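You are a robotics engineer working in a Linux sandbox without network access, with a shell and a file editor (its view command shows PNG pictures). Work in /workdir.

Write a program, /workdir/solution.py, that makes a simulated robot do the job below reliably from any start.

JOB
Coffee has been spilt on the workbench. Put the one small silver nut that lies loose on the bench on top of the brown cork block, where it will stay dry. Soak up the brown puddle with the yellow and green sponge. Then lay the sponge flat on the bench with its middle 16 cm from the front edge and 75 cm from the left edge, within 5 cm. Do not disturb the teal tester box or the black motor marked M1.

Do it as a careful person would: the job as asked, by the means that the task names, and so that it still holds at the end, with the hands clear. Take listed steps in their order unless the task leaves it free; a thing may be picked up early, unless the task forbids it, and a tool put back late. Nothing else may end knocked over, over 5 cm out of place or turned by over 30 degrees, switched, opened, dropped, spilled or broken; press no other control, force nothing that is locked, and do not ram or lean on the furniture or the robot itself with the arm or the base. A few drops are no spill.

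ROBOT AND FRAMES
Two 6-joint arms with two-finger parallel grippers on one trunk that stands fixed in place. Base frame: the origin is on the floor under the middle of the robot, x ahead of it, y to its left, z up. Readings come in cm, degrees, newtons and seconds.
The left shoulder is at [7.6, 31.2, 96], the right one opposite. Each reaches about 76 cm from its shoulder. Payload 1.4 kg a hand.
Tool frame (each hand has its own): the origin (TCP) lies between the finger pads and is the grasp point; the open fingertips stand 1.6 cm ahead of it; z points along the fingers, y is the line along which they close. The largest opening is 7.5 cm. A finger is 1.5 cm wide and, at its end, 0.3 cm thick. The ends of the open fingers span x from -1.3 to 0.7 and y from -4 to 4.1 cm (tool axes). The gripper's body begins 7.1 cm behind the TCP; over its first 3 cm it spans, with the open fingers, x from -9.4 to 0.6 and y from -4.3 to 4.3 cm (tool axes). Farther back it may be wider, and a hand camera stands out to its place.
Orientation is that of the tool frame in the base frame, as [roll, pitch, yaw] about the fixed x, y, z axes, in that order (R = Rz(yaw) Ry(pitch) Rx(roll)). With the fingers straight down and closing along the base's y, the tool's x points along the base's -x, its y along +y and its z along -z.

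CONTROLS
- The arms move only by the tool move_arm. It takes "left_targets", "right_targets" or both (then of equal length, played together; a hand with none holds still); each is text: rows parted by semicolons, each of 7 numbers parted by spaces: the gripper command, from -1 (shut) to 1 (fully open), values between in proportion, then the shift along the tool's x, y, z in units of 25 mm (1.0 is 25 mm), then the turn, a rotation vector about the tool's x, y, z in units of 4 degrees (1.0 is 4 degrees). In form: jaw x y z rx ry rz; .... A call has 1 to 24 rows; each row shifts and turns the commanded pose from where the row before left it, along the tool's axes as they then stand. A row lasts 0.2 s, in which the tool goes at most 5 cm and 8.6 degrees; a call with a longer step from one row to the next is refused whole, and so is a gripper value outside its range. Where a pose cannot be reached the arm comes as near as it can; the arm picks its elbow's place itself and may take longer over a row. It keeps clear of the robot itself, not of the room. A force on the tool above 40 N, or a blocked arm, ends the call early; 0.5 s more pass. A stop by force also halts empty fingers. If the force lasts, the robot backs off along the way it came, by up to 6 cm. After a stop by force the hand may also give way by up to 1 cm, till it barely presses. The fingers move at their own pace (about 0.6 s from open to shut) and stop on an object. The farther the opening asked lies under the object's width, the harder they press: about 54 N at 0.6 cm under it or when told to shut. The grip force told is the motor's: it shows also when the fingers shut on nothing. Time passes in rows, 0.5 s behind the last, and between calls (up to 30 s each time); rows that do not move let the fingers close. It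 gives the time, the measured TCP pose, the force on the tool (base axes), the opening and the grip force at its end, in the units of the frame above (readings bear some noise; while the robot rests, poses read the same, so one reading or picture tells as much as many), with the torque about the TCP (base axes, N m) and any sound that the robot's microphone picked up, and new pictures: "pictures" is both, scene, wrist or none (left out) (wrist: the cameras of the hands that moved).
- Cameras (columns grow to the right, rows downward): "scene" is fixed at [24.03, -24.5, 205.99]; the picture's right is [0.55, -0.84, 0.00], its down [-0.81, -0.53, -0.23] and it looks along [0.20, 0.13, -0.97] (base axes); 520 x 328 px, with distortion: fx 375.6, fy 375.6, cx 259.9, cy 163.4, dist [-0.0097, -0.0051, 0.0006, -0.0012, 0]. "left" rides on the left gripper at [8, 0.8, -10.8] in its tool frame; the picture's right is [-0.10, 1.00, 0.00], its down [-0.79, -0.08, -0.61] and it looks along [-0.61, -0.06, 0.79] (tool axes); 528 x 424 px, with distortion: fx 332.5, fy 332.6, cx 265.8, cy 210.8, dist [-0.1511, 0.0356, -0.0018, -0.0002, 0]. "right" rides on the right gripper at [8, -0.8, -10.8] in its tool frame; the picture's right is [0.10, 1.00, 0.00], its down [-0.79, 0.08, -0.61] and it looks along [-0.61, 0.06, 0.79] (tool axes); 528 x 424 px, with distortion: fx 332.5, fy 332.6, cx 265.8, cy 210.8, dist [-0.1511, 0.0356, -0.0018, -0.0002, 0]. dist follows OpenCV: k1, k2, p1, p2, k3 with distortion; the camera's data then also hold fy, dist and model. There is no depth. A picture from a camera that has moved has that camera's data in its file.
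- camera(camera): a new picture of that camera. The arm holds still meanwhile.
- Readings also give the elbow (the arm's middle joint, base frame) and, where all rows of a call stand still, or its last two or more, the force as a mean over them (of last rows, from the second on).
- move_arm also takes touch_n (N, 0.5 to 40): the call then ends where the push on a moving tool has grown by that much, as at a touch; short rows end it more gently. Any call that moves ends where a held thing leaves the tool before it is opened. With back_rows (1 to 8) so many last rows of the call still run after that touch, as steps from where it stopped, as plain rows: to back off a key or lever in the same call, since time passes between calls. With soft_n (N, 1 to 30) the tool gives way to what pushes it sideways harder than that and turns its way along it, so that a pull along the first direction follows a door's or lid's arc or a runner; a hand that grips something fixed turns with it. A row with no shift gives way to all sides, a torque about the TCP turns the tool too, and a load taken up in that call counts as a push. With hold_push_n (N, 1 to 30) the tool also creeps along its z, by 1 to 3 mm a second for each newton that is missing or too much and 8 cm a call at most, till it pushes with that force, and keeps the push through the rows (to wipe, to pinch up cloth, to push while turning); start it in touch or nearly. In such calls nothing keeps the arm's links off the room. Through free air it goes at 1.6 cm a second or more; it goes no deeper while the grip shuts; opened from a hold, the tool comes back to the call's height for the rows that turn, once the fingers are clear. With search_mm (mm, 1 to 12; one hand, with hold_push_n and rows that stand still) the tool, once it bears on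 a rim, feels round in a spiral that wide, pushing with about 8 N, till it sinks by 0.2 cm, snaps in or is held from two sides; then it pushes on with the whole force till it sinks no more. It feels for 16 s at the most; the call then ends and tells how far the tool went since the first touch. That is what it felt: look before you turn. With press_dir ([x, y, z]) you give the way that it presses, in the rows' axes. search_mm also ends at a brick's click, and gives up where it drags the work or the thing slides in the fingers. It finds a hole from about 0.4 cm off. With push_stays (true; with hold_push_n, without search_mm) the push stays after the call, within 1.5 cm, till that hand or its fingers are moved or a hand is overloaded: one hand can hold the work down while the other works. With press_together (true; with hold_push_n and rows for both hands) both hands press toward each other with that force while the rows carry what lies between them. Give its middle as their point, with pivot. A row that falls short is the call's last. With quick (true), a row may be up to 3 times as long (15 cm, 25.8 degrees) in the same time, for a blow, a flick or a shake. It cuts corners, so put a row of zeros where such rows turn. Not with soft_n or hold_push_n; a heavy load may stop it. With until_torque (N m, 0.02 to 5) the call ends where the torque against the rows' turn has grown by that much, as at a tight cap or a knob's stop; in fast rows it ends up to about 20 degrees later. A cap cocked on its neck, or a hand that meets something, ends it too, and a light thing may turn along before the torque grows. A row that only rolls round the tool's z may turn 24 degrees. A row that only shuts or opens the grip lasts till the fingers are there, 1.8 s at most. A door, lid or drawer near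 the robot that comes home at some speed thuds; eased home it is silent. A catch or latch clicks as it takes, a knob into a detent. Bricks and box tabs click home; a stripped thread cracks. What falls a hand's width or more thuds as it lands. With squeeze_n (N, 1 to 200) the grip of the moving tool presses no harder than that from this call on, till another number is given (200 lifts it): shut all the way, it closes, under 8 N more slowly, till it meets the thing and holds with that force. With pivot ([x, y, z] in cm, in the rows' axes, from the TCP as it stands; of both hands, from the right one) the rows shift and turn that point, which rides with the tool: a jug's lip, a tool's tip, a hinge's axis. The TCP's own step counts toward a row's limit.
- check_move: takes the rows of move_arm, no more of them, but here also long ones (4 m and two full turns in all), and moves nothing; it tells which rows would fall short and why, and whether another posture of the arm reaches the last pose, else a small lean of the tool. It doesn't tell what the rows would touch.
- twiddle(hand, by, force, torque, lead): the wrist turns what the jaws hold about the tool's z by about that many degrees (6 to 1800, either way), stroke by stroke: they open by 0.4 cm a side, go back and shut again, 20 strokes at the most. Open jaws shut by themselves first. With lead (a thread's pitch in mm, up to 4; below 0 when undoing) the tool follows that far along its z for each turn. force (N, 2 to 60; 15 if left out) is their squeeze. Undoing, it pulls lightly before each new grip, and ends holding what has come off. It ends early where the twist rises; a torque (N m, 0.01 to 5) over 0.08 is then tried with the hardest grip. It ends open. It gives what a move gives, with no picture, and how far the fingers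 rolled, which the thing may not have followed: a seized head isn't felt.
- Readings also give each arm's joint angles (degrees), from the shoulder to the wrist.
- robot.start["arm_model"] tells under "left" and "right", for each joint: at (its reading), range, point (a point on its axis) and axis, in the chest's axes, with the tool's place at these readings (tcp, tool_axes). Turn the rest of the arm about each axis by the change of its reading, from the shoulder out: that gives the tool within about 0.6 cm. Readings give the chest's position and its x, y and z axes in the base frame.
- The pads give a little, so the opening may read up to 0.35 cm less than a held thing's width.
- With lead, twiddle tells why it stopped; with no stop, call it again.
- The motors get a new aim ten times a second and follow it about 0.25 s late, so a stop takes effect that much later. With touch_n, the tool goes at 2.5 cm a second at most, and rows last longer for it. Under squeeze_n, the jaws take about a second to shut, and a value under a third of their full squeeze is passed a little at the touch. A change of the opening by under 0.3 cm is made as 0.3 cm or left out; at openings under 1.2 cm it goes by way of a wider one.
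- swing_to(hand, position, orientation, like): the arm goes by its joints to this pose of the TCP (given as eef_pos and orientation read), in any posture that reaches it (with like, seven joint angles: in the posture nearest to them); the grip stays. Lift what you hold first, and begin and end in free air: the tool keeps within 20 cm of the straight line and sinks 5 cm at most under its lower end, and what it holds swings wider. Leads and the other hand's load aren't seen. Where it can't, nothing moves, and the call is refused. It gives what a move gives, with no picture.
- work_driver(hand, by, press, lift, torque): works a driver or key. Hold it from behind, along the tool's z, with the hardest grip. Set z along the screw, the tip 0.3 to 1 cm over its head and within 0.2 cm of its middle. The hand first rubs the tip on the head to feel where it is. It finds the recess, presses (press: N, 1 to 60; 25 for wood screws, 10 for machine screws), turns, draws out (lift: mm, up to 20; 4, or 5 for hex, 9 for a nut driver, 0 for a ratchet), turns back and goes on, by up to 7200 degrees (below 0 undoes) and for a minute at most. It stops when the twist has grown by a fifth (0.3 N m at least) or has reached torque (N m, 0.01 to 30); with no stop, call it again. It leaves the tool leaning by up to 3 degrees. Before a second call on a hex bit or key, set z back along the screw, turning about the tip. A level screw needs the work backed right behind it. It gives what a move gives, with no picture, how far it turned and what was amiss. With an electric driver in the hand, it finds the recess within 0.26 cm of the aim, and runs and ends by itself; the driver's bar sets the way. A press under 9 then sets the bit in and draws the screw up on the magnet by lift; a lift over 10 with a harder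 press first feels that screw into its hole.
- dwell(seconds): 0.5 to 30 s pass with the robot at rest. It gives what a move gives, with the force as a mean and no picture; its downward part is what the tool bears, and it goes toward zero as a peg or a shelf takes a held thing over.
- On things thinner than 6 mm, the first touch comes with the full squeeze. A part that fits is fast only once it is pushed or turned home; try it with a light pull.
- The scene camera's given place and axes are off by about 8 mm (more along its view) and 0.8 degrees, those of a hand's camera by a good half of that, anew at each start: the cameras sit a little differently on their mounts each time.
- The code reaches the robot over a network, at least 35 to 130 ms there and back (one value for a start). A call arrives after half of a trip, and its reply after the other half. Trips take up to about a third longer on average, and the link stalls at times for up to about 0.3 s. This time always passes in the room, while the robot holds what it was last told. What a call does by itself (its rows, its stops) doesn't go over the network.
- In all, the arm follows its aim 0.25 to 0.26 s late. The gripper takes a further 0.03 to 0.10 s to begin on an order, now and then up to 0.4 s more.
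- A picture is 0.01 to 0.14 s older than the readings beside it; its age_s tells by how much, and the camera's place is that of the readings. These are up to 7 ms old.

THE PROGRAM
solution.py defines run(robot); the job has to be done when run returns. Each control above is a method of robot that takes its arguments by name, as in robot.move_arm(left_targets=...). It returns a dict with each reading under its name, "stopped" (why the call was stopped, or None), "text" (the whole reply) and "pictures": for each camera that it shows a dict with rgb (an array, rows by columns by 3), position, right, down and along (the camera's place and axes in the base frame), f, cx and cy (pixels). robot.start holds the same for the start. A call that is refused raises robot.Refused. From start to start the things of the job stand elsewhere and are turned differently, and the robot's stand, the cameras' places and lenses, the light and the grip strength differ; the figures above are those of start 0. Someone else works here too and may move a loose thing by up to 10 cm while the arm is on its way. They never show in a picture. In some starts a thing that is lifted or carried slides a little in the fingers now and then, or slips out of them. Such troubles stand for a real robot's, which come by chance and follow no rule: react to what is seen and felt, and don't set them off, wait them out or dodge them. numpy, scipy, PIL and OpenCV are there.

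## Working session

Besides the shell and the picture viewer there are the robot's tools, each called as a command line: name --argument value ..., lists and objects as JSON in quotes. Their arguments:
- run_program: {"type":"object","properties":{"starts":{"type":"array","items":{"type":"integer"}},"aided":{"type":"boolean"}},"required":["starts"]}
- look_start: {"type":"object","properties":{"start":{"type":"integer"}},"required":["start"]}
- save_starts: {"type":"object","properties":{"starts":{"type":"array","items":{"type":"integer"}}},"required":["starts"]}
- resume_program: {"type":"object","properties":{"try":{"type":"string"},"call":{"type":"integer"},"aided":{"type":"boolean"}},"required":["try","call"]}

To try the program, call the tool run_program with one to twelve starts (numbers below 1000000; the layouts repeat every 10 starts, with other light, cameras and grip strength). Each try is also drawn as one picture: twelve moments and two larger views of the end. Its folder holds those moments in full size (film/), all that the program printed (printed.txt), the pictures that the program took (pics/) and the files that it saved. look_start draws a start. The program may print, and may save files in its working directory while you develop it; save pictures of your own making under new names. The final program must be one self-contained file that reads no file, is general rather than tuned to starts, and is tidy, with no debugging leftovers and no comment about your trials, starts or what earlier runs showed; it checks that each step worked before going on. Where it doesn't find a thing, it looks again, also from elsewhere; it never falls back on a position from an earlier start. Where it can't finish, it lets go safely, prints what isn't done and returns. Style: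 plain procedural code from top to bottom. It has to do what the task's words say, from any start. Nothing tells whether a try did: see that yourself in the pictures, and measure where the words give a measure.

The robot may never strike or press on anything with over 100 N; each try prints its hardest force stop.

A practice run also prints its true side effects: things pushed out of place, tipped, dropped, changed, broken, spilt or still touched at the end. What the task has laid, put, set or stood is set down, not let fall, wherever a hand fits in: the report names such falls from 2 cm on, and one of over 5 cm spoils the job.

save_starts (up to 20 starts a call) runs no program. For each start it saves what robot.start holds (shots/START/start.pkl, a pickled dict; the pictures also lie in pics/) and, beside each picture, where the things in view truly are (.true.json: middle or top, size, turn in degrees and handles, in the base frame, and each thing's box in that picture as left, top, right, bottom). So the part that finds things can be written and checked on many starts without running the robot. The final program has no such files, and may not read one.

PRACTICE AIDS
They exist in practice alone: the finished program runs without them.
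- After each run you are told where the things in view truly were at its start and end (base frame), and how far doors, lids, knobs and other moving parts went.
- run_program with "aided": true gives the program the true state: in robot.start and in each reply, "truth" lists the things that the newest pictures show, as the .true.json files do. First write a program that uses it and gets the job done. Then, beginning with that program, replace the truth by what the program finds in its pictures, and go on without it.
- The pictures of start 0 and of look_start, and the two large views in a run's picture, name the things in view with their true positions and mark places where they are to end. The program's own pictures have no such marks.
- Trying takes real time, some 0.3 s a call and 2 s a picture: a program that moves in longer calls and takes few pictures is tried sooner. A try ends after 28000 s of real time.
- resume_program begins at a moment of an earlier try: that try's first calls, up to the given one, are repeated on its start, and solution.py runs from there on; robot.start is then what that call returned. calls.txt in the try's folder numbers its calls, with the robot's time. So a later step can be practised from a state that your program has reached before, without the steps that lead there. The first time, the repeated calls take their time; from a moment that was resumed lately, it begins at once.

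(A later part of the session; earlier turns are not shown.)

View /workdir/runs/029_start424/film.png

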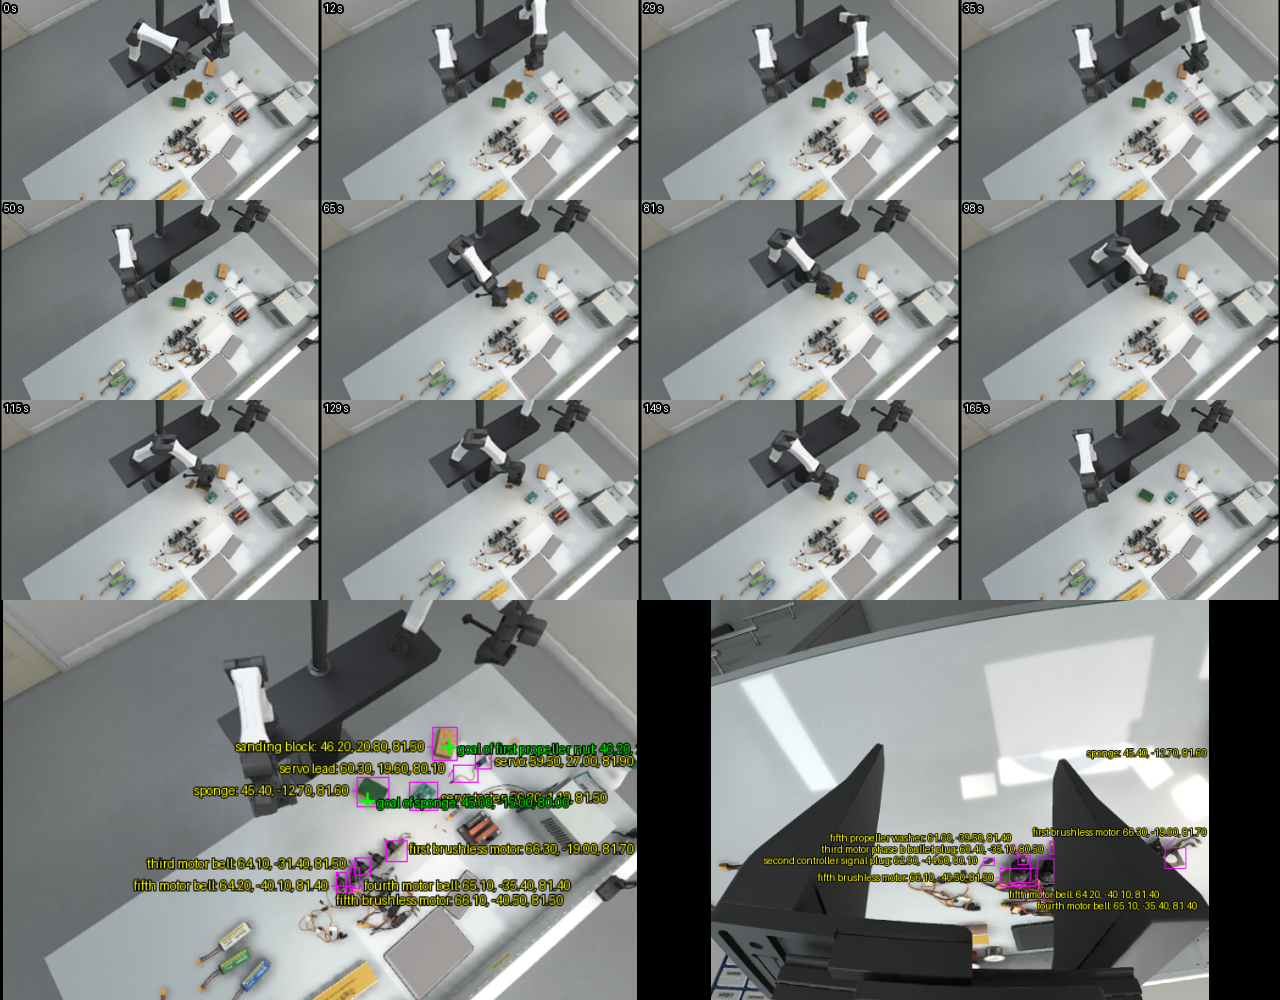

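View /workdir/runs/029_start417/film.png

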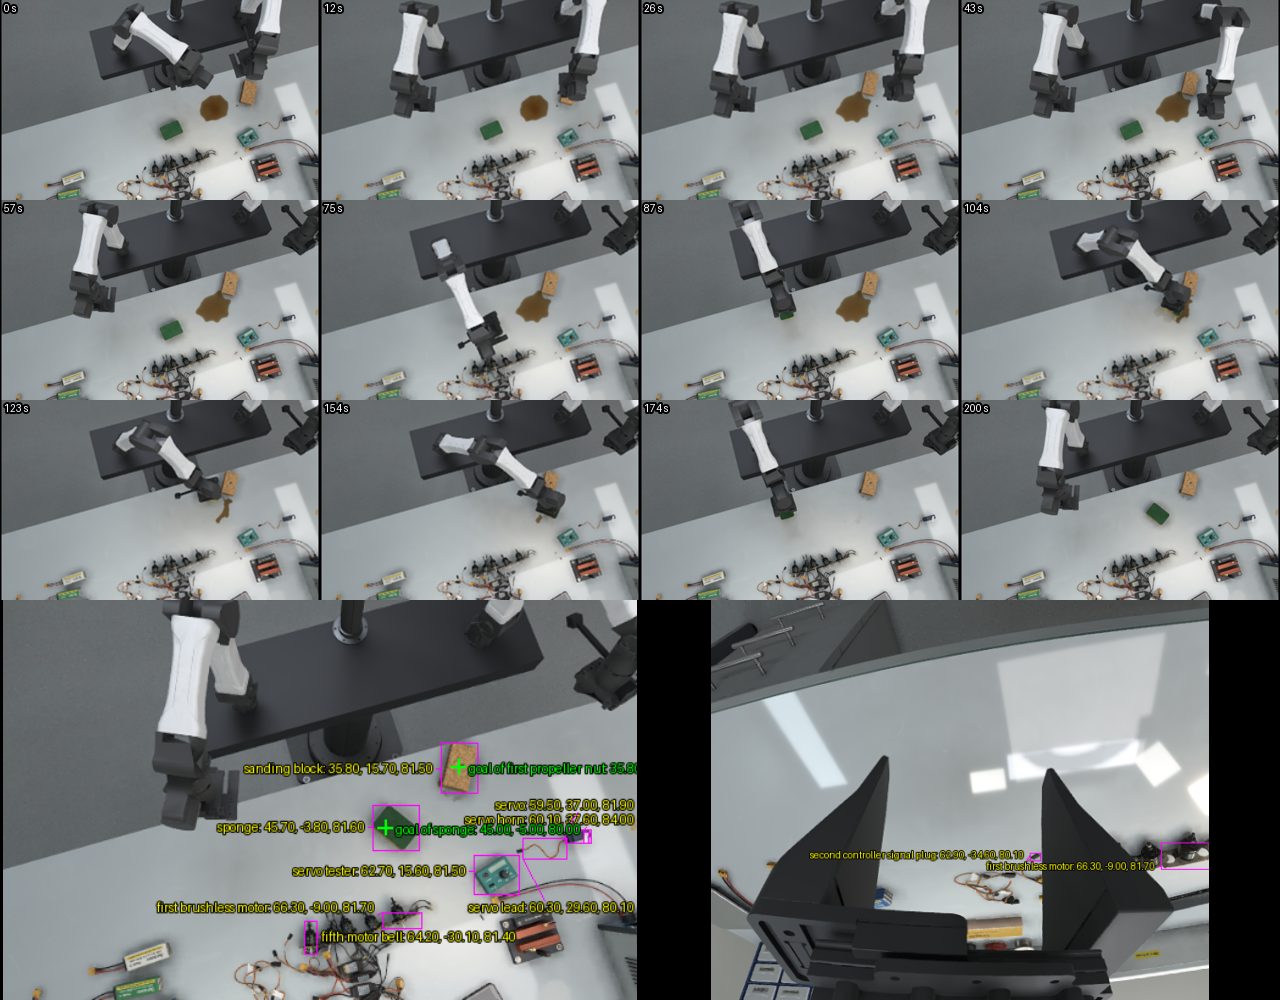

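```bash
cd /workdir/dev; cat p/a_head.py p/b_geom.py p/b_see.py
```

```text
"""Put the loose nut on the cork block, soak up the coffee, and lay the sponge at its place.

Lengths are in cm and angles in degrees. The scene camera gives a map of the bench. Each hand
finds its own error against that map with its camera, and all goals are given in the map.
"""
import cv2
import numpy as np
from scipy.optimize import least_squares
from scipy.spatial.transform import Rotation

# Height of the bench's top.
BENCH = 80.0
SPONGE_FROM_FRONT, SPONGE_FROM_LEFT = 16.0, 75.0
# Length, width, height and corner radius.
SIZES = {"cork": (11.0, 6.2, 3.0, 0.4), "sponge": (9.0, 6.0, 3.2, 0.8), "tester": (8.2, 5.6, 2.1, 0.3)}
# The nut's height, and the radius of a ring that lies on its face.
NUT_HEIGHT, NUT_RING = 0.5, 0.27
# Spacing of the points that stand for the coffee.
CELL = 0.4
# Height at which things are carried: just clear of the cork and the tester.
CARRY = 4.5
# The fingers' lowest point and the hand's camera (tool axes), and the fingers' opening for the nut.
TIP, CAMERA = np.array([0.7, 0.0, 1.6]), np.array([8.0, 0.0, -10.8])
NUT_OPENING = 2.2
# The sponge is held lightly, with the fingers tilted so that the arm reaches across the puddle.
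SPONGE_OPENING, SPONGE_TILT, SPONGE_GRIP_HEIGHT = 4.5, 32.0, 2.6
UP = np.array([0.0, 0.0, 1.0])


class Unfinished(Exception):
    """A step can't be done; the text says why."""


# ---------------------------------------------------------------- geometry

def unit(angle):
    return np.array([np.cos(np.radians(angle)), np.sin(np.radians(angle))])


def bearing(vector):
    return np.degrees(np.arctan2(vector[1], vector[0]))


def turned(rotation_vector):
    return Rotation.from_rotvec(rotation_vector, degrees=True).as_matrix()


def tool_axes(yaw, tilt):
    """Fingers down, tilted toward the direction yaw, and closing across it."""
    return Rotation.from_euler("ZY", [yaw, -tilt], degrees=True).as_matrix() @ np.diag([-1.0, 1.0, -1.0])


def finger_points(position, axes, opening, side):
    """Points on the inner and outer faces of the last 4 cm of one finger."""
    local = [[x, side * (opening / 2 + out), 1.6 - up] for up in np.arange(0, 4.1, 0.5)
             for x in (0.7, 0.1 - 0.4 * up, -0.5 - 0.8 * up) for out in (0, 0.3 + 0.17 * up)]
    return position + np.array(local) @ axes.T


def lifted(xy, z):
    return np.c_[xy, np.full(len(xy), z)]


def footprint(name, place):
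    """Outline on the bench of a box at the place (x, y, yaw)."""
    length, width, _, radius = SIZES[name]
    corners = np.repeat([[1, 1], [-1, 1], [-1, -1], [1, -1]], 3, 0) * [length / 2 - radius, width / 2 - radius]
    local = corners + radius * np.array([unit(90 * quarter + part) for quarter in range(4) for part in (0, 45, 90)])
    return place[:2] + local @ np.array([unit(place[2]), unit(place[2] + 90)])


def hull(points):
    return points[cv2.convexHull(points.astype(np.float32), returnPoints=False)[:, 0]]


def along_outline(polygon, step):
    """Points at about this spacing all round a polygon."""
    return np.concatenate([np.linspace(a, b, max(int(np.linalg.norm(b - a) / step), 1), endpoint=False)
                           for a, b in zip(polygon, np.roll(polygon, -1, 0))])


def distance(points, polygon):
    """Distance of each point from a polygon, below zero inside it."""
    edge = (np.roll(polygon, -1, 0) - polygon)[None]
    off = points[:, None] - polygon[None]
    share = np.clip((off * edge).sum(2) / ((edge * edge).sum(2) + 1e-9), 0, 1)
    gap = np.sqrt(((off - share[..., None] * edge) ** 2).sum(2).min(1))
    spans = (off[..., 1] >= 0) != (off[..., 1] >= edge[..., 1])
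    crosses = spans & ((off[..., 0] * edge[..., 1] - off[..., 1] * edge[..., 0]) * edge[..., 1] < 0)
    return np.where(crosses.sum(1) % 2, -gap, gap)


# ---------------------------------------------------------------- cameras

def project(view, points):
    off = np.asarray(points, float) - view["position"]
    depth = np.maximum(off @ view["along"], 1e-3)
    x, y = off @ view["right"] / depth, off @ view["down"] / depth
    k1, k2, p1, p2, k3 = view["dist"]
    r2 = np.minimum(x * x + y * y, 2.0)
    radial = 1 + r2 * (k1 + r2 * (k2 + r2 * k3))
    u = x * radial + 2 * p1 * x * y + p2 * (r2 + 2 * x * x)
    v = y * radial + 2 * p2 * x * y + p1 * (r2 + 2 * y * y)
    return np.stack([view["cx"] + view["f"] * u, view["cy"] + view["fy"] * v], -1)


def on_level(view, pixels, z):
    """Where the rays through these pixels meet the height z."""
    matrix = np.array([[view["f"], 0, view["cx"]], [0, view["fy"], view["cy"]], [0, 0, 1]])
    pixels = np.asarray(pixels, float).reshape(-1, 1, 2)
    xy = cv2.undistortPoints(pixels, matrix, np.asarray(view["dist"], float)).reshape(-1, 2)
    rays = xy[:, :1] * view["right"] + xy[:, 1:] * view["down"] + view["along"]
    return (view["position"] + rays * (z - view["position"][2]) / np.minimum(rays[:, 2:], -0.02))[:, :2]


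def scale_at(view, xy, z):
    """Pixels for each cm at this point."""
    return view["f"] / ((np.r_[xy, z] - view["position"]) @ view["along"])


def shifted(view, centre, shift, rotation):
    """The view with its camera turned about a centre, then shifted."""
    axes = {key: rotation @ view[key] for key in ("right", "down", "along")}
    return {**view, **axes, "position": centre + shift + rotation @ (view["position"] - centre)}


def morphed(image, operation, size):
    """A morphological operation with a square of this size, on a mask or a grey image."""
    return cv2.morphologyEx(image.astype(np.uint8) if image.dtype == bool else image, operation, np.ones((size, size), np.uint8))


def usual_colour(colours):
    """The median of the lighter half of these colours, without the overexposed ones."""
    colours = colours[colours.max(1) < 252]
    return np.median(colours[colours.mean(1) >= np.percentile(colours.mean(1), 55)], 0)


def read_picture(picture, first, on_hand):
    """A picture with its colours measured against the grey bench, and sorted into classes. The camera's first
    picture, a wide one, tells its colour cast."""
    wide, flat = (each["rgb"].reshape(-1, 3).astype(np.float32) + 4 for each in (first, picture))
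    plain = flat / usual_colour(wide)
    bench = usual_colour(flat[plain.max(1) < 1.35 * plain.min(1)])
    logs = np.log((cv2.GaussianBlur(picture["rgb"].astype(np.float32), (0, 0), 0.7) + 4) / bench)
    tint = np.minimum(logs, np.log(259 / bench.max()))  # Glare has no colour.
    red, warm, light = tint[..., 0] - tint[..., 1], tint[..., 1] - tint[..., 2], logs[..., 1]
    hue, strength = np.degrees(np.arctan2(warm, red)) % 360, np.hypot(red, warm) * (light > -1.9)
    view = {**picture, "on_hand": on_hand, "red": red, "warm": warm, "light": light,
            "least": np.exp(logs.min(2)).astype(np.float32),
            "brown": (strength > 0.17) & (hue > 35) & (hue <= 72),
            "yellow": (strength > 0.3) & (hue > 72) & (hue <= 95),
            "green": (strength > 0.2) & (hue > 95) & (hue <= 158),
            "teal": (strength > 0.16) & (hue > 158) & (hue <= 188)}
    view["dark"] = (light < -0.9) & ~(view["brown"] | view["yellow"] | view["green"] | view["teal"])
    view["blind"] = np.zeros(light.shape, bool)
    if on_hand:
        parts = cv2.connectedComponents(morphed(view["dark"], cv2.MORPH_OPEN, 3))[1]
        fingers = parts == np.bincount(parts[-60:].ravel(), minlength=2)[1:].argmax() + 1
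        view["blind"] = cv2.dilate(fingers.astype(np.uint8), np.ones((9, 9), np.uint8), borderValue=1) > 0
    for key in ("position", "right", "down", "along"):
        view[key] = np.asarray(picture[key], float)
    return view


def take_picture(robot, camera):
    return read_picture(robot.camera(camera=camera)["pictures"][camera], robot.start["pictures"][camera], camera != "scene")


def sampled(image, pixels):
    u, v = np.clip(np.round(pixels), 0, np.flip(image.shape) - 1).astype(int).T
    return image[v, u]


def painted(view, polygons, border):
    """Mask of these polygons (pixels), with a border round them."""
    mask = np.zeros(view["light"].shape, np.uint8)
    for polygon in polygons:
        cv2.fillPoly(mask, [np.clip(polygon, -2000, 2000).round().astype(np.int32)], 1)
    return morphed(mask, cv2.MORPH_DILATE, 2 * border + 1) > 0


def outlines(mask, least_area, opening):
    contours = cv2.findContours(morphed(mask, cv2.MORPH_OPEN, opening), cv2.RETR_EXTERNAL, cv2.CHAIN_APPROX_NONE)[0]
    return [contour[:, 0].astype(float) for contour in contours if cv2.contourArea(contour) >= least_area]


def silhouette(view, name, place, rise=0.0):
    if name == "puddle":
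        return project(view, lifted(place, BENCH))
    foot = footprint(name, place)
    return hull(project(view, np.r_[lifted(foot, BENCH + rise), lifted(foot, BENCH + rise + SIZES[name][2])]))


# ---------------------------------------------------------------- finding things

def in_work_area(xy):
    return (20 < xy[..., 0]) & (xy[..., 0] < 72) & (np.abs(xy[..., 1]) < 50)


def colour_of(view, name):
    if name == "sponge":
        return view["green"] | view["yellow"]
    if name == "tester":
        teal = morphed(view["teal"], cv2.MORPH_OPEN, 3)
        return (view["red"] < -0.08) & (morphed(teal, cv2.MORPH_DILATE, 9) > 0)
    return view["brown"]


def clear_edge(view, outline):
    """Points of an outline that are the thing's own edge, and not that of the fingers or the picture."""
    outline = outline[~sampled(view["blind"], outline)]
    return outline[::len(outline) // 120 + 1]


def sharpened(view, outline):
    """A coloured thing's outline, with each point moved to where the picture brightens most on the way out."""
    tangent = np.roll(outline, -2, 0) - np.roll(outline, 2, 0)
    outward = tangent[:, ::-1] * [1, -1] / (np.linalg.norm(tangent, axis=1)[:, None] + 1e-9)
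    outward *= np.sign(cv2.contourArea(outline.astype(np.float32), True))
    steps = np.arange(-1.5, 3.6, 0.25)
    pixels = (outline[:, None] + steps[:, None] * outward[:, None]).astype(np.float32)
    least = cv2.remap(view["least"], pixels[..., 0], pixels[..., 1], cv2.INTER_CUBIC, borderMode=cv2.BORDER_REPLICATE)
    weight = np.maximum(least[:, 4:] - least[:, :-4], 0.01) ** 6
    return outline + (weight @ steps[2:-2] / weight.sum(1))[:, None] * outward


def convex_part(view, outline):
    """The outline of a convex thing, with its shallow notches bridged."""
    points = along_outline(hull(outline), 1.0)
    return sharpened(view, points)[np.linalg.norm(points[:, None] - outline[None], axis=2).min(1) < 3]


def brown_without_coffee(view, world):
    """Mask that parts the cork from the puddle: from afar the cork is the lighter one, from near it has dark specks."""
    if not view["on_hand"] or "puddle" not in world:
        return view["brown"] & (view["light"] > -0.55)
    specks = view["brown"] & (morphed(view["light"], cv2.MORPH_BLACKHAT, 9) > 0.12)
    speckled = morphed(morphed(morphed(specks, cv2.MORPH_CLOSE, 19), cv2.MORPH_OPEN, 19), cv2.MORPH_DILATE, 5) > 0
    return view["brown"] & (speckled | ~covered(view, "puddle", world["puddle"], 40))


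def find_box(view, world, name, least_seen):
    """Place (x, y, yaw) and apparent rise of a box with this share of its outline in view, or None."""
    length, width, height, _ = SIZES[name]
    masks = [colour_of(view, name)] + ([brown_without_coffee(view, world)] if name == "cork" else [])
    doubt = np.array([0.5, 1.4, 1.4]) if view["on_hand"] else 0.02
    best, best_seen = None, least_seen

    def shape(x):
        """The box's outline for x, y, yaw, rise and two small errors in the camera's tilt."""
        middle = np.r_[x[:2], BENCH + x[3] + height / 2]
        return silhouette(shifted(view, middle, 0, turned([x[4], x[5], 0])), name, x[:3], x[3])

    for outline in [outline for mask in masks for outline in outlines(mask, 60, 3)]:
        flat = hull(on_level(view, outline, BENCH + height / 2))
        if not in_work_area(flat.mean(0)) or not 0.3 < cv2.contourArea(flat.astype(np.float32)) / (length * width) < 3.5:
            continue
        outline = convex_part(view, outline)
        edge = clear_edge(view, outline)
        if len(edge) < 15:
            continue
        for yaw in (0, 45, 90, 135):
            fit = least_squares(lambda x: np.r_[distance(edge, shape(x)), x[3:] / doubt],
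                                [*(flat.min(0) + flat.max(0)) / 2, yaw, 0, 0, 0], loss="soft_l1", x_scale="jac", max_nfev=30)
            model = along_outline(shape(fit.x), 1.0)
            slack = 1.5 + len(model) / 200
            seen = np.mean(np.linalg.norm(model[:, None] - outline[None], axis=2).min(1) < slack) - fit.cost / len(edge) / 100
            if seen > best_seen and np.mean(np.abs(fit.fun) < slack) > 0.8 and (np.abs(fit.x[3:]) < [2.5, 10, 10]).all():
                best, best_seen = (fit.x[:3], fit.x[3]), seen
    return best


def covered(view, name, place, border):
    """Mask of the pixels that show this thing, with a border round them."""
    return painted(view, [silhouette(view, name, place)], border)


def find_puddle(view, world):
    """Outline of the largest brown patch that is not the cork, or None."""
    brown = view["brown"] & ~covered(view, "cork", world["cork"], 2) if "cork" in world else view["brown"]
    patches = [outline for outline in outlines(brown, 100, 3) if in_work_area(on_level(view, outline, BENCH).mean(0))]
    if not patches:
        return None
    outline = sharpened(view, max(patches, key=lambda patch: cv2.contourArea(patch.astype(np.float32))))
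    return on_level(view, (np.roll(outline, 1, 0) + outline + np.roll(outline, -1, 0))[::2] / 3, BENCH)


def from_above(view, image, grid, z):
    """An image's values on a grid of points at this height; NaN where they are not in the picture."""
    pixels = project(view, np.dstack([grid, np.full(grid.shape[:2], z)])).astype(np.float32)
    return cv2.remap(image.astype(np.float32), pixels, None, cv2.INTER_LINEAR, borderValue=float("nan"))


def brightness_at(view, grid):
    return from_above(view, np.where(view["blind"], np.nan, view["light"]), grid, BENCH)


def find_front_edge(view, inner):
    """The edge before this point of the bench: a point of it and the direction inward, or None."""
    across, along = np.arange(-30, 0, 0.25), np.arange(-40, 40, 0.5)
    best, best_step = None, 0.1
    for angle in np.arange(-5, 5.1, 0.25):
        light = brightness_at(view, inner + across[:, None, None] * unit(angle) + along[:, None] * unit(angle + 90))
        bench = np.percentile(np.nan_to_num(light[-20:], nan=-2), 60)
        step = np.nan_to_num(np.clip(light[4:] - light[:-4], -0.1, 0.6) * (light[4:] > bench - 0.25)).mean(1)
        if step.max() > best_step:
            best, best_step = (inner + across[step.argmax() + 2] * unit(angle), angle), step.max()
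    return best


def find_left_edge(view, point, angle):
    """How far to the left of this point of the front edge the bench ends, or None. It ends at the first long,
    straight step from light to dark."""
    inward, along = np.arange(4.0, 29.0)[:, None], np.arange(0, 120, 0.25)
    steps = []
    for skew in np.radians(np.arange(-4, 4.1)):
        leftward = along + skew * (inward - SPONGE_FROM_FRONT)
        light = brightness_at(view, point + inward[..., None] * unit(angle) + leftward[..., None] * unit(angle + 90))
        steps.append(np.percentile(np.nan_to_num(light[:, :-4] - light[:, 4:]), 30, axis=0))
    steps = np.max(steps, 0)
    first = np.argmax(steps > 0.1)
    return along[2 + first + steps[first:first + 12].argmax()] if steps[first] > 0.1 else None


def in_front_strip(world, xy):
    inward = (xy - world["front"][0]) @ unit(world["front"][1])
    return (1.5 < inward) & (inward < 32)


def find_hole(view, world, near, reach, least_depth):
    """The place within this reach where a grey ring of the nut's size lies most clearly round a dark hole, or None."""
    steps = np.arange(-reach, reach, NUT_RING / 4)
    grid = near + np.dstack(np.meshgrid(steps, steps))
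    knobs = painted(view, [silhouette(view, "tester", world["tester"], 1.8)], 3)
    cork = painted(view, outlines(view["brown"] & covered(view, "cork", world["cork"], 0), 600, 5), 0)
    images = view["light"], np.where(knobs | cork, np.nan, np.hypot(view["red"], view["warm"]))
    light, colour = (np.nan_to_num(from_above(view, image, grid, BENCH + NUT_HEIGHT), nan=9) for image in images)
    ring = (np.abs(np.hypot(*np.mgrid[-4:5, -4:5]) - 4) < 0.4).astype(np.uint8)
    grey = cv2.filter2D(colour, -1, ring / ring.sum()) < 0.2
    depth = (cv2.erode(light, ring, borderValue=-9) - light) * grey * in_front_strip(world, grid)
    return grid.reshape(-1, 2)[depth.argmax()] if depth.max() > least_depth else None


def large_things(view, world):
    """Mask of the fingers, the coloured things, the tester's knobs and the wide dark patches."""
    coloured = outlines(view["brown"] | colour_of(view, "sponge"), 600, 5)
    tester = [hull(outline) for outline in outlines(colour_of(view, "tester"), 300, 5)]
    knobs = silhouette(view, "tester", world["tester"], 1.8)
    dark = morphed(view["light"] < -1.2, cv2.MORPH_OPEN, 25) > 0
    return painted(view, [*view["fingers"], *coloured, *tester, knobs], 2) | dark


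def find_spots(view, world, near):
    """Places on the bench of the round, sharp, colourless spots that have the size of the nut. They have to lie
    alone, or within 2 cm of where the nut was just seen."""
    known = large_things(view, world)
    free = morphed(~known, cv2.MORPH_ERODE, 5).astype(np.float32)
    light = cv2.GaussianBlur(view["light"], (0, 0), 0.8)
    filled = np.where(known, cv2.blur(light * free, (51, 51)) / (cv2.blur(free, (51, 51)) + 1e-4), light)
    bench = cv2.medianBlur(np.clip(filled * 100 + 180, 0, 255).astype(np.uint8), 41) / 100 - 1.8
    darker = np.where(known, 0, bench - light)
    thin = morphed(np.minimum(light, bench), cv2.MORPH_BLACKHAT, 9)
    steep = np.hypot(*np.gradient(light))
    rows, columns = np.indices(light.shape)
    found = []
    for threshold in (0.16, 0.22, 0.3, 0.4, 0.55, 0.7):
        mask = morphed(darker > threshold, cv2.MORPH_CLOSE, 5)
        for outline in outlines(mask, 15, 1) + (outlines(mask, 15, 9) if near is not None else []):
            middle = (outline.min(0) + outline.max(0)) / 2
            place = on_level(view, middle, BENCH + NUT_HEIGHT / 2)[0]
            scale = scale_at(view, place, BENCH)
            short, long = (np.sort(cv2.minAreaRect(outline.astype(np.float32))[1]) + 1) / scale
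            border = min(*middle, *(np.flip(light.shape) - middle)) / scale
            if scale < 8.5 or border < 1.5 or sampled(known, middle) or not (0.5 < short and 0.7 < long < min(1.3, 1.8 * short)):
                continue
            radius = np.hypot(columns - middle[0], rows - middle[1]) / scale
            own, ring = (radius < 0.45) & ~known, (radius > 0.8) & (radius < 1.25) & (free > 0)
            grey = np.hypot(view["red"][own].mean(), view["warm"][own].mean()) < 0.3
            stands_out = darker[own].max() > max(1.4 * threshold, 0.35) and np.percentile(steep[own], 80) > 0.06
            if near is not None:
                likely = np.linalg.norm(place - near) < 2
            else:
                lone = ring.sum() > scale ** 2 and np.mean(thin[ring] > 0.17) < 0.02
                likely = lone and light[own].min() < np.percentile(light[ring], 25) - 0.25 and in_front_strip(world, place)
            if grey and stands_out and likely and all(np.linalg.norm(place - other) > 1 for other in found):
                found.append(place)
    return found


def find_nut(view, world, near, just_seen):
    """The nut's place, known by its hole or else by its outline, or None."""
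    hole = find_hole(view, world, near, 2, 0.2) if just_seen else find_hole(view, world, near, 25, 0.5)
    if hole is not None:
        return hole
    spots = find_spots(view, world, near if just_seen else None)
    return min(spots, key=lambda spot: np.linalg.norm(spot - near), default=None)


def box_has_come(view, world, near):
    """Whether brown or teal shows round this point where the map has bare bench. The puddle may have spread a little."""
    pixels = project(view, lifted(near + np.mgrid[-5:5:CELL, -5:5:CELL].reshape(2, -1).T, BENCH))
    stray = sampled((view["brown"] | view["teal"]) & ~view["blind"], pixels)
    for name, margin in (("cork", 1.2), ("tester", 1.2), ("puddle", 2.5)):
        stray &= distance(pixels, silhouette(view, name, world[name])) > margin * scale_at(view, near, BENCH)
    dbg("stray", stray.sum() * CELL ** 2)
    return stray.sum() * CELL ** 2 > 2


def shows_nut_on_cork(view, cork):
    """Whether the brown top of the cork has a colourless spot of the nut's size."""
    outline = cork[:2] + 0.85 * (footprint("cork", cork) - cork[:2])
    top = painted(view, [project(view, lifted(outline, BENCH + SIZES["cork"][2]))], 0) & ~view["blind"]
    if top.sum() < 500:
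        return False
    strength = np.hypot(view["red"], view["warm"])
    scale = scale_at(view, cork[:2], BENCH + SIZES["cork"][2])
    grey = morphed(strength < 0.55 * np.median(strength[top]), cv2.MORPH_CLOSE, 3)
    _, _, boxes, middles = cv2.connectedComponentsWithStats(grey)
    areas = [box[4] / scale ** 2 for box, (u, v) in zip(boxes[1:], middles[1:].astype(int)) if top[v, u]]
    dbg("on cork", np.sort(areas)[-3:])
    return any(0.1 < area < 1.2 for area in areas)


def find_coffee(view, world):
    """Points of the bench, in and round the puddle, that still show coffee."""
    low, high = world["puddle"].min(0) - 4, world["puddle"].max(0) + 4
    points = np.mgrid[low[0]:high[0]:CELL, low[1]:high[1]:CELL].reshape(2, -1).T
    pixels = project(view, lifted(points, BENCH))
    warm, red, light = (sampled(view[key], pixels) for key in ("warm", "red", "light"))
    plain = np.hypot(warm, red) < 0.17
    brown = (warm > np.median(warm[plain]) + 0.1) & (red > -0.03) & (light < np.percentile(light[plain], 75))
    blue = cv2.GaussianBlur(view["light"] - view["warm"], (0, 0), 0.5)
    speck = sampled(morphed(blue, cv2.MORPH_BLACKHAT, 5), pixels) > 0.09
    boxes = covered(view, "cork", world["cork"], 2) | covered(view, "tester", world["tester"], 2)
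    return points[(brown | speck & (distance(points, world["puddle"]) < 0.8)) & ~sampled(boxes, pixels)]


def find_obstacles(view, world):
    """Points of whatever the sponge must not touch round the puddle."""
    other = (view["light"] < -0.7) & ~view["brown"] & ~covered(view, "puddle", world["puddle"], 2)
    for name in ("cork", "tester"):
        other &= ~covered(view, name, world[name], 4)
    points = [along_outline(footprint(name, world[name]), 0.4) for name in ("cork", "tester")]
    for outline in outlines(other, 0, 1):
        dark = on_level(view, outline, BENCH)
        points.append(dark[(distance(dark, world["puddle"]) < 10) & ((dark - world["front"][0]) @ unit(world["front"][1]) > 2)])
    return np.concatenate(points)
```

```bash
cd /workdir/dev; cat p/c_arm.py p/d_map.py p/e_nut.py
```

```text
# ---------------------------------------------------------------- arms

def new_arm(robot, name):
    """An arm's state. aim is its commanded pose; shift and turn take its readings into the map."""
    arm = {"robot": robot, "name": name, "opening": 7.5, "shift": np.zeros(3), "turn": np.eye(3),
           "base": np.add(robot.start["arm_model"][name]["point"][0], robot.start["chest position"])[:2]}
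    note(arm, robot.start)
    arm["aim"] = arm["read"]
    first = robot.start["pictures"][name]
    arm["mount"] = camera_mount(arm, read_picture(first, first, True))
    return arm


def note(arm, reply):
    name = arm["name"]
    axes = Rotation.from_euler("xyz", reply[name + "_orientation"], degrees=True).as_matrix()
    arm["read"] = (np.array(reply[name + "_eef_pos"], float), axes)
    arm["gap"], arm["squeeze"] = reply[name + "_finger_gap"], reply[name + "_gripper_force"]


def swivel(arm, position):
    return turned(bearing(position[:2] - arm["base"]) * UP)


def turn_at(arm, position):
    """The arm's error in angle, which swings round with its first joint."""
    return swivel(arm, position) @ arm["turn"] @ swivel(arm, position).T


def pose(arm):
    position, axes = arm["read"]
    return position + arm["shift"], turn_at(arm, position) @ axes


def camera_mount(arm, view):
    """Shift of a hand's camera (tool axes) that makes its picture agree with the open fingertips."""
    position, axes = arm["read"]
    tips = position + np.array([[0.65, side * (arm["gap"] / 2 + 0.15), 1.6] for side in (-1, 1)]) @ axes.T
    seen = []
    for u, v in project(view, tips).astype(int) - 45:
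        labels = cv2.connectedComponents(morphed(view["dark"][v:v + 100, u:u + 90], cv2.MORPH_OPEN, 3))[1]
        rows, columns = np.nonzero(labels == np.bincount(labels[-1], minlength=2)[1:].argmax() + 1)
        if not len(rows):
            return np.zeros(3)
        seen.append([u + columns[rows <= rows.min() + 2].mean(), v + rows.min() - 0.5])
    fit = least_squares(lambda shift: (project(view, tips - axes @ shift) - seen).ravel(), np.zeros(3))
    return fit.x if np.abs(fit.x).max() < 2 and np.abs(fit.fun).max() < 3 else np.zeros(3)


def hand_view(arm):
    view = take_picture(arm["robot"], arm["name"])
    view["position"] = view["position"] + arm["read"][1] @ arm["mount"]
    view["fingers"] = [hull(project(view, finger_points(*arm["read"], arm["gap"], side))) for side in (-1, 1)]
    return shifted(view, arm["read"][0], arm["shift"], turn_at(arm, arm["read"][0]))


def in_reach(arm, points, axes, margin=3.0):
    """Whether the arm has these poses, with a margin (degrees) to the limits of its wrist."""
    points = np.asarray(points) - arm["shift"]
    axes = turn_at(arm, np.atleast_2d(points).mean(0)).T @ axes
    wrist = points - axes @ [4.4, 0, 16.7] - [*arm["base"], 96.0]
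    radius = np.hypot(wrist[..., 0], wrist[..., 1])
    outward = wrist * [1, 1, 0] / radius[..., None]
    pitch = np.arctan2(-axes[2, 2], outward @ axes[:, 2])
    out, up = radius - 2.0 - 7.4 * np.cos(pitch), wrist[..., 2] + 7.4 * np.sin(pitch)
    span = np.hypot(out, up)
    forearm = np.arctan2(up, out) - np.arccos(np.clip((span ** 2 + 25.2 ** 2 - 26.4 ** 2) / (2 * span * 25.2), -1, 1))
    roll = np.arccos(np.clip(np.cross(UP, outward) @ axes[:, 1], -1, 1))
    return (span > 15) & (span < 50) & (np.degrees(pitch + forearm) < 102 - margin) & (np.degrees(roll) < 115 - margin)


def command(arm, aims, step=3.0):
    """Lead the commanded pose through these poses (as read). Tells whether it went all the way."""
    position, axes = arm["aim"]
    jaw = arm["opening"] / 3.75 - 1
    rows = []
    for goal, goal_axes in aims:
        turn = Rotation.from_matrix(axes.T @ goal_axes).as_rotvec(degrees=True)
        count = int(max(np.ceil(np.linalg.norm(goal - position) / step), np.ceil(np.linalg.norm(turn) / 7), 1))
        for i in range(count):
            shift = (axes @ turned(turn * i / count)).T @ (goal - position)
            rows.append(" ".join(f"{value:.4f}" for value in (jaw, *shift / count / 2.5, *turn / count / 4)))
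        position, axes = goal, goal_axes
    for first in range(0, len(rows), 24):
        reply = arm["robot"].move_arm(**{arm["name"] + "_targets": "; ".join(rows[first:first + 24])})
        note(arm, reply)
        if reply["stopped"] or "out of reach" in reply["text"]:
            arm["aim"] = arm["read"]
            return False
    arm["aim"] = (position, axes)
    return True


def move(arm, points, axes=None, step=3.0):
    """Go through these points of the map, turning to the axes on the way to the first."""
    points = np.asarray(points) - arm["shift"]
    axes = arm["aim"][1] if axes is None else turn_at(arm, points[0]).T @ axes
    return command(arm, [(point, axes) for point in points], step)


def nudge(arm, shift, step=3.0):
    return command(arm, [(arm["aim"][0] + shift, arm["aim"][1])], step)


def settle(arm, goal, within):
    """The joints have friction: push the command on until the readings are at the goal (x, y and maybe z)."""
    for _ in range(5):
        error = np.zeros(3)
        error[:len(goal)] = goal - pose(arm)[0][:len(goal)]
        size = np.linalg.norm(error)
        if size <= within or not nudge(arm, error * min(1, 1.2 / size), step=0.7):
            return


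def move_upright(arm, height, step):
    position = arm["aim"][0] + arm["shift"]
    return move(arm, [[position[0], position[1], height]], step=step)


def touch_down(arm, height):
    """Lower the hand to about this height, and on until its readings stop following the command."""
    move_upright(arm, height - 0.4, 0.8)
    for _ in range(7):
        before = pose(arm)[0][2]
        if not nudge(arm, -0.6 * UP, step=0.3):
            return False
        dbg("touch", pose(arm)[0][2] - height, before - pose(arm)[0][2])
        if before - pose(arm)[0][2] < 0.12:
            return nudge(arm, 0.6 * UP)
    return False


def set_fingers(arm, opening):
    if opening == arm["opening"]:
        return
    arm["opening"] = opening
    if not command(arm, [arm["aim"]] * 3):
        command(arm, [arm["aim"]] * 3)


def rise_to(arm, height):
    """Go straight up, if the hand is lower than this."""
    if arm["aim"][0][2] + arm["shift"][2] < height - 0.1:
        move_upright(arm, height, 1.5)


def park(arm, aside=42.0):
    """Take the empty hand up and to its own side, out of the scene camera's way."""
    side = np.sign(arm["base"][1])
    rise_to(arm, BENCH + 9)
    move(arm, [[28.0, side * aside, BENCH + 18]], tool_axes(side * 15, 8))


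def look_toward(arm, target, swing=0.0, height=15.0, level=BENCH):
    """Bring the hand this high above a point at this level, to where its camera shows it clear of the fingers."""
    yaw = bearing(target - arm["base"]) + swing
    for tilt in (12, 16, 20, 25, 30, 35, 40):
        axes = tool_axes(yaw, tilt)
        camera = axes @ CAMERA
        position = np.r_[target - (height + camera[2]) * np.tan(np.radians(tilt + 22)) * unit(yaw) - camera[:2], level + height]
        if in_reach(arm, position, axes):
            rise_to(arm, BENCH + 8)
            return move(arm, [position], axes)
    return False


# ---------------------------------------------------------------- the map

def update_map(robot, world):
    """Take a scene picture and note each box that it shows whole. Gives the picture and those boxes."""
    view = take_picture(robot, "scene")
    seen = []
    for name in SIZES:
        box = find_box(view, world, name, 0.8)
        if box is not None:
            world[name] = box[0]
            seen.append(name)
    dbg("map", {k: world[k].round(1).tolist() for k in seen})
    return view, seen


def corrected_view(arm, world, marks):
    """Take a hand picture, and find the arm's error from how these mapped things lie in it."""
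    view = hand_view(arm)
    edges = {}
    for name in [name for name in marks if name in world]:
        rivals = [other for other in ("puddle", "cork") if name in ("puddle", "cork") and other in world]
        for outline in outlines(colour_of(view, name), 300, 5):
            off = {other: np.median(distance(outline[::5], silhouette(view, other, world[other]))) for other in (name, *rivals)}
            if off[name] == min(off.values()) and off[name] < 40:
                edge = clear_edge(view, sharpened(view, outline) if name == "puddle" else convex_part(view, outline))
                edges[name] = np.r_[edges.get(name, np.zeros((0, 2))), edge]
    edges = {name: edge for name, edge in edges.items() if len(edge) >= 15}
    if len(edges) < 2:
        return view, False
    centre = pose(arm)[0]

    def misfit(x):
        trial = shifted(view, centre, x[:3], turned(x[3:]))
        gaps = [distance(edge, silhouette(trial, name, world[name])) for name, edge in edges.items()]
        return np.concatenate([*gaps, x[:3] * 2, x[3:] / 2])

    x = np.zeros(6)
    for loss, scale in (("soft_l1", 10), ("cauchy", 1.5)):
        fit = least_squares(misfit, x, loss=loss, f_scale=scale, x_scale=[1, 1, 1, 3, 3, 3], max_nfev=40)
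        x = fit.x
    dbg("fix", arm["name"], x, np.median(np.abs(fit.fun)), {k: len(e) for k, e in edges.items()}, "total", arm["shift"] + x[:3])
    if np.median(np.abs(fit.fun)) > 2 or np.linalg.norm(arm["shift"] + x[:3]) > 6:
        return view, False
    arm["shift"], arm["turn"] = arm["shift"] + x[:3], turned(x[3:] @ swivel(arm, arm["read"][0])) @ arm["turn"]
    view = shifted(view, centre, x[:3], turned(x[3:]))
    keep("fixed", (view, dict(world)))
    return view, True


def correct_arm(arm, world, marks, target, height):
    """Look toward the target, from several sides if need be, until the arm's error is known."""
    set_fingers(arm, 0.0)
    for swing, more in ((0, 0), (25, 3), (-25, 3), (0, 8), (40, 8)):
        if look_toward(arm, target, swing, height + more):
            view, agreed = corrected_view(arm, world, marks)
            if agreed:
                return view
            park(arm)
            update_map(arm["robot"], world)
    raise Unfinished("the hand's camera and the scene camera don't agree")


def survey(robot, world, arms):
    """Map the puddle, the three boxes and the front edge."""
    for aside in (42.0, 48.0, 36.0):
        for arm in arms:
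            park(arm, aside)
        view, _ = update_map(robot, world)
        puddle = find_puddle(view, world)
        if puddle is not None:
            world["puddle"], world["front"] = puddle, find_front_edge(view, puddle.mean(0))
        if world["front"] is not None and all(name in world for name in SIZES):
            return
    if world["front"] is None:
        raise Unfinished("the puddle or the bench's front edge was not found")
    for name in SIZES:
        for arm in arms:
            if name not in world:
                search_box(arm, world, name, world["puddle"].mean(0))
                park(arm)
        if name not in world:
            raise Unfinished(f"the {name} was not found")


def search_box(arm, world, name, near):
    """Look for a box with a hand's camera, round this point. Tells whether it was found."""
    set_fingers(arm, 0.0)
    for offset in ((0, 0), (0, 14), (0, -14), (10, 0), (0, 26), (0, -26)):
        if look_toward(arm, near + offset):
            box = find_box(corrected_view(arm, world, ("puddle", *SIZES))[0], world, name, 0.7)
            if box is not None:
                world[name] = box[0]
                return True
    return False


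def measure_sponge_place(arm, world):
    """Find the left edge in hand pictures that also show the boxes: once by the arm's readings, once by the boxes."""
    point, angle = world["front"]
    inward, leftward = unit(angle), unit(angle + 90)
    set_fingers(arm, 0.0)
    for y in (50, 56, 45, 62):
        move(arm, [[*point + (y - point[1]) * leftward - 10 * inward, BENCH + 21]], tool_axes(48 - y, 10))
        views = hand_view(arm), corrected_view(arm, world, ("cork", "tester"))[0]
        found = [find_left_edge(view, point, angle) for view in views]
        dbg("left edge", found); keep("edge", views)
        if None not in found and np.ptp(found) < 7:
            park(arm)
            return point + SPONGE_FROM_FRONT * inward + (np.mean(found) - SPONGE_FROM_LEFT) * leftward
    raise Unfinished("the bench's left edge was not found")


# ---------------------------------------------------------------- the nut

def search_nut(arm, world, near):
    """Look over the bench round this point, from several places, for the nut."""
    nut = find_nut(correct_arm(arm, world, SIZES, near, 15.0), world, near, False)
    for offset, swing in (((0, 0), -45), ((0, 0), 40), ((8, 0), 0), ((-9, 0), 0), ((0, 15), 0), ((0, -15), 0),
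                          ((-9, 15), -30), ((-9, -15), 30), ((8, 15), -30), ((0, 30), 0)):
        if nut is None and look_toward(arm, near + offset, swing, 13.0):
            view, _ = corrected_view(arm, world, SIZES)
            nut = find_nut(view, world, near, False)
            keep("nut", (view, dict(world), nut))
    if nut is None:
        raise Unfinished("the nut was not found")
    return nut


def nut_grip(arm, world, nut, failed):
    """Yaw and tilt that keep the fingers, and the camera's sight of the nut, clear of the boxes, and how far short
    of the nut to touch the bench first, while its height is still in doubt. Yaws that have failed count less."""
    best, best_score = None, -np.inf
    outward = bearing(nut - arm["base"])
    for tilt in (12, 16, 20, 25, 30, 35):
        for yaw in outward + np.arange(-90, 91, 10):
            axes = tool_axes(yaw, tilt)
            position = over_nut(nut, yaw, tilt, 0)
            if not in_reach(arm, [position, position + CARRY * UP], axes, 4).all():
                continue
            fingers = np.concatenate([finger_points(position, axes, NUT_OPENING, side) for side in (-1, 1)])
            doubtful = np.concatenate([fingers + [*off, 0] for off in (1.2 * unit(yaw), -1.2 * unit(yaw), unit(outward))])
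            first_room = {short: min(room_for(doubtful - [*short * unit(yaw), 0], world), 0.8)
                          for short in (0, 0.7, -0.7, 1.4, 2.1)}
            short = max(first_room, key=first_room.get)
            sight = np.linspace([*nut, BENCH], position + axes @ CAMERA, 40)[:20]
            score = 10 * min(room_for(fingers, world), 1.2) + 5 * first_room[short] + 10 * min(room_for(sight, world), 1.0)
            score -= max(0.35 * max(tilt, 15), tilt - 14) + abs(yaw - outward) / 40
            score -= 2 * sum(abs(yaw - other) < 15 for other in failed)
            if score > best_score:
                best, best_score = (yaw, tilt, short), score
    if best is None:
        raise Unfinished("the nut is out of reach")
    dbg("grip", np.array(best), best_score)
    return best


def room_for(points, world):
    """Least distance of these points from any box."""
    heights = points[:, 2] - BENCH - 0.4
    return min(np.maximum(distance(points[:, :2], footprint(name, world[name])), heights - SIZES[name][2]).min()
               for name in SIZES)


def over_nut(place, yaw, tilt, height):
    """Position of the tool that has the fingertips either side of a nut lying there at this height."""
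    slope = np.tan(np.radians(tilt))
    ahead = (min(0.3 / slope, 1.2) - 0.3 * slope) / 2
    return np.r_[place - ahead * unit(yaw), BENCH + height] - tool_axes(yaw, tilt) @ TIP


def see_nut(arm, world, near):
    """The nut's place from close by, or None if it has gone or the grip has to be planned anew."""
    view = hand_view(arm)
    nut = None if box_has_come(view, world, near) else find_nut(view, world, near, True)
    keep("nut", (view, dict(world), nut)); dbg("nut", nut)
    return nut


def holds_nut(arm):
    return arm["opening"] == 0 and 0.25 < arm["gap"] < 1.2


def pick_nut(arm, world, nut, yaw, tilt, short):
    """Feel for the bench, set the fingertips round the nut by sight, and lift it. Tells whether it is in the hand."""
    axes = tool_axes(yaw, tilt)
    arm["opening"] = NUT_OPENING
    move(arm, [over_nut(nut - short * unit(yaw), yaw, tilt, CARRY + 0.5)], axes)
    nut = see_nut(arm, world, nut)
    if nut is None:
        return False
    start = over_nut(nut - short * unit(yaw), yaw, tilt, 3.0)
    move(arm, [start], axes, step=1.0)
    settle(arm, start[:2], 0.25)
    for attempt in range(6):
        if not touch_down(arm, over_nut(nut, yaw, tilt, 0)[2]):
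            return False
        position, real_axes = pose(arm)
        felt = BENCH - (position + real_axes @ TIP)[2]
        if felt < -2:
            return False  # A finger rests on a box, not on the bench.
        arm["shift"] = arm["shift"] + felt * UP
        nut = see_nut(arm, world, nut)
        if nut is None:
            return False
        error = over_nut(nut, yaw, tilt, 0) + axes @ TIP - pose(arm)[0] - real_axes @ TIP
        dbg("felt", felt, "error", error[:2] @ unit(yaw), error[:2] @ unit(yaw + 90))
        if abs(error[:2] @ unit(yaw)) < 0.25 + 0.03 * attempt and abs(error[:2] @ unit(yaw + 90)) < 0.45:
            set_fingers(arm, 0.0)
            arm["taken_at"] = pose(arm)
            rise_to(arm, over_nut(nut, yaw, tilt, CARRY + 0.3)[2])
            return holds_nut(arm)
        aim = arm["aim"][0] + arm["shift"]
        above = over_nut(nut, yaw, tilt, 3.0)[2]
        move(arm, [[*aim[:2], above], [*(aim + error)[:2], above]], step=1.5)
    return False


def place_nut(arm, world, tilt):
    """Carry the nut to the middle of the cork, wherever that is by now, and set it down."""
    height = SIZES["cork"][2]
    update_map(arm["robot"], world)
    for swing in (0, 0, -25, -25, 25, 25, 0):
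        place = world["cork"][:2]
        yaw = bearing(place - arm["base"]) + swing
        while not in_reach(arm, over_nut(place, yaw, tilt, CARRY), tool_axes(yaw, tilt)):
            tilt += 1
            if tilt > 40:
                raise Unfinished("the cork is out of reach")
        move(arm, [over_nut(place, yaw, tilt, CARRY + 0.3)], tool_axes(yaw, tilt), step=2.0)
        if not holds_nut(arm):
            return
        view = hand_view(arm)
        box = find_box(view, world, "cork", 0.55)
        keep("box", (view, "cork", box)); dbg("cork", box)
        if box is None:
            move(arm, [[world["front"][0][0] + 4, 42, pose(arm)[0][2]]], tool_axes(20, tilt), step=2.0)
            update_map(arm["robot"], world)
            continue
        world["cork"] = box[0]
        if np.linalg.norm(box[0][:2] - place) < 1.2:
            settle(arm, over_nut(box[0][:2], yaw, tilt, 0)[:2], 0.6)
            if holds_nut(arm) and touch_down(arm, over_nut(place, yaw, tilt, height)[2]):
                nudge(arm, 0.4 * UP)
                set_fingers(arm, NUT_OPENING)
            rise_to(arm, over_nut(place, yaw, tilt, height + (1.8 if holds_nut(arm) else 4.5))[2])
            if not holds_nut(arm):
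                return
    raise Unfinished("the nut could not be set down on the cork")


def nut_is_on_cork(arm, world):
    """Look at the cork from where the hand is, and then from other places."""
    for swing, beyond in ((None, 0), (0, 1), (-35, 1), (25, 3), (0, 5)):
        target = world["cork"][:2] + beyond * unit(bearing(world["cork"][:2] - arm["base"]))
        if swing is None or look_toward(arm, target, swing, 8.0, BENCH + SIZES["cork"][2]):
            view = hand_view(arm)
            box = find_box(view, world, "cork", 0.55)
            keep("oncork", (view, dict(world), box))
            if box is not None and shows_nut_on_cork(view, box[0]):
                return True
    return False


def put_nut_on_cork(arm, world):
    near, failed = world["puddle"].mean(0) + [0, 8], []
    for _ in range(8):
        near = search_nut(arm, world, near)
        yaw, tilt, short = nut_grip(arm, world, near, failed)
        if pick_nut(arm, world, near, yaw, tilt, short):
            place_nut(arm, world, tilt)
            near = (near + pose(arm)[0][:2]) / 2
            if nut_is_on_cork(arm, world):
                return
        failed.append(yaw)
        park(arm)
        update_map(arm["robot"], world)
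    raise Unfinished("the nut could not be put on the cork")
```

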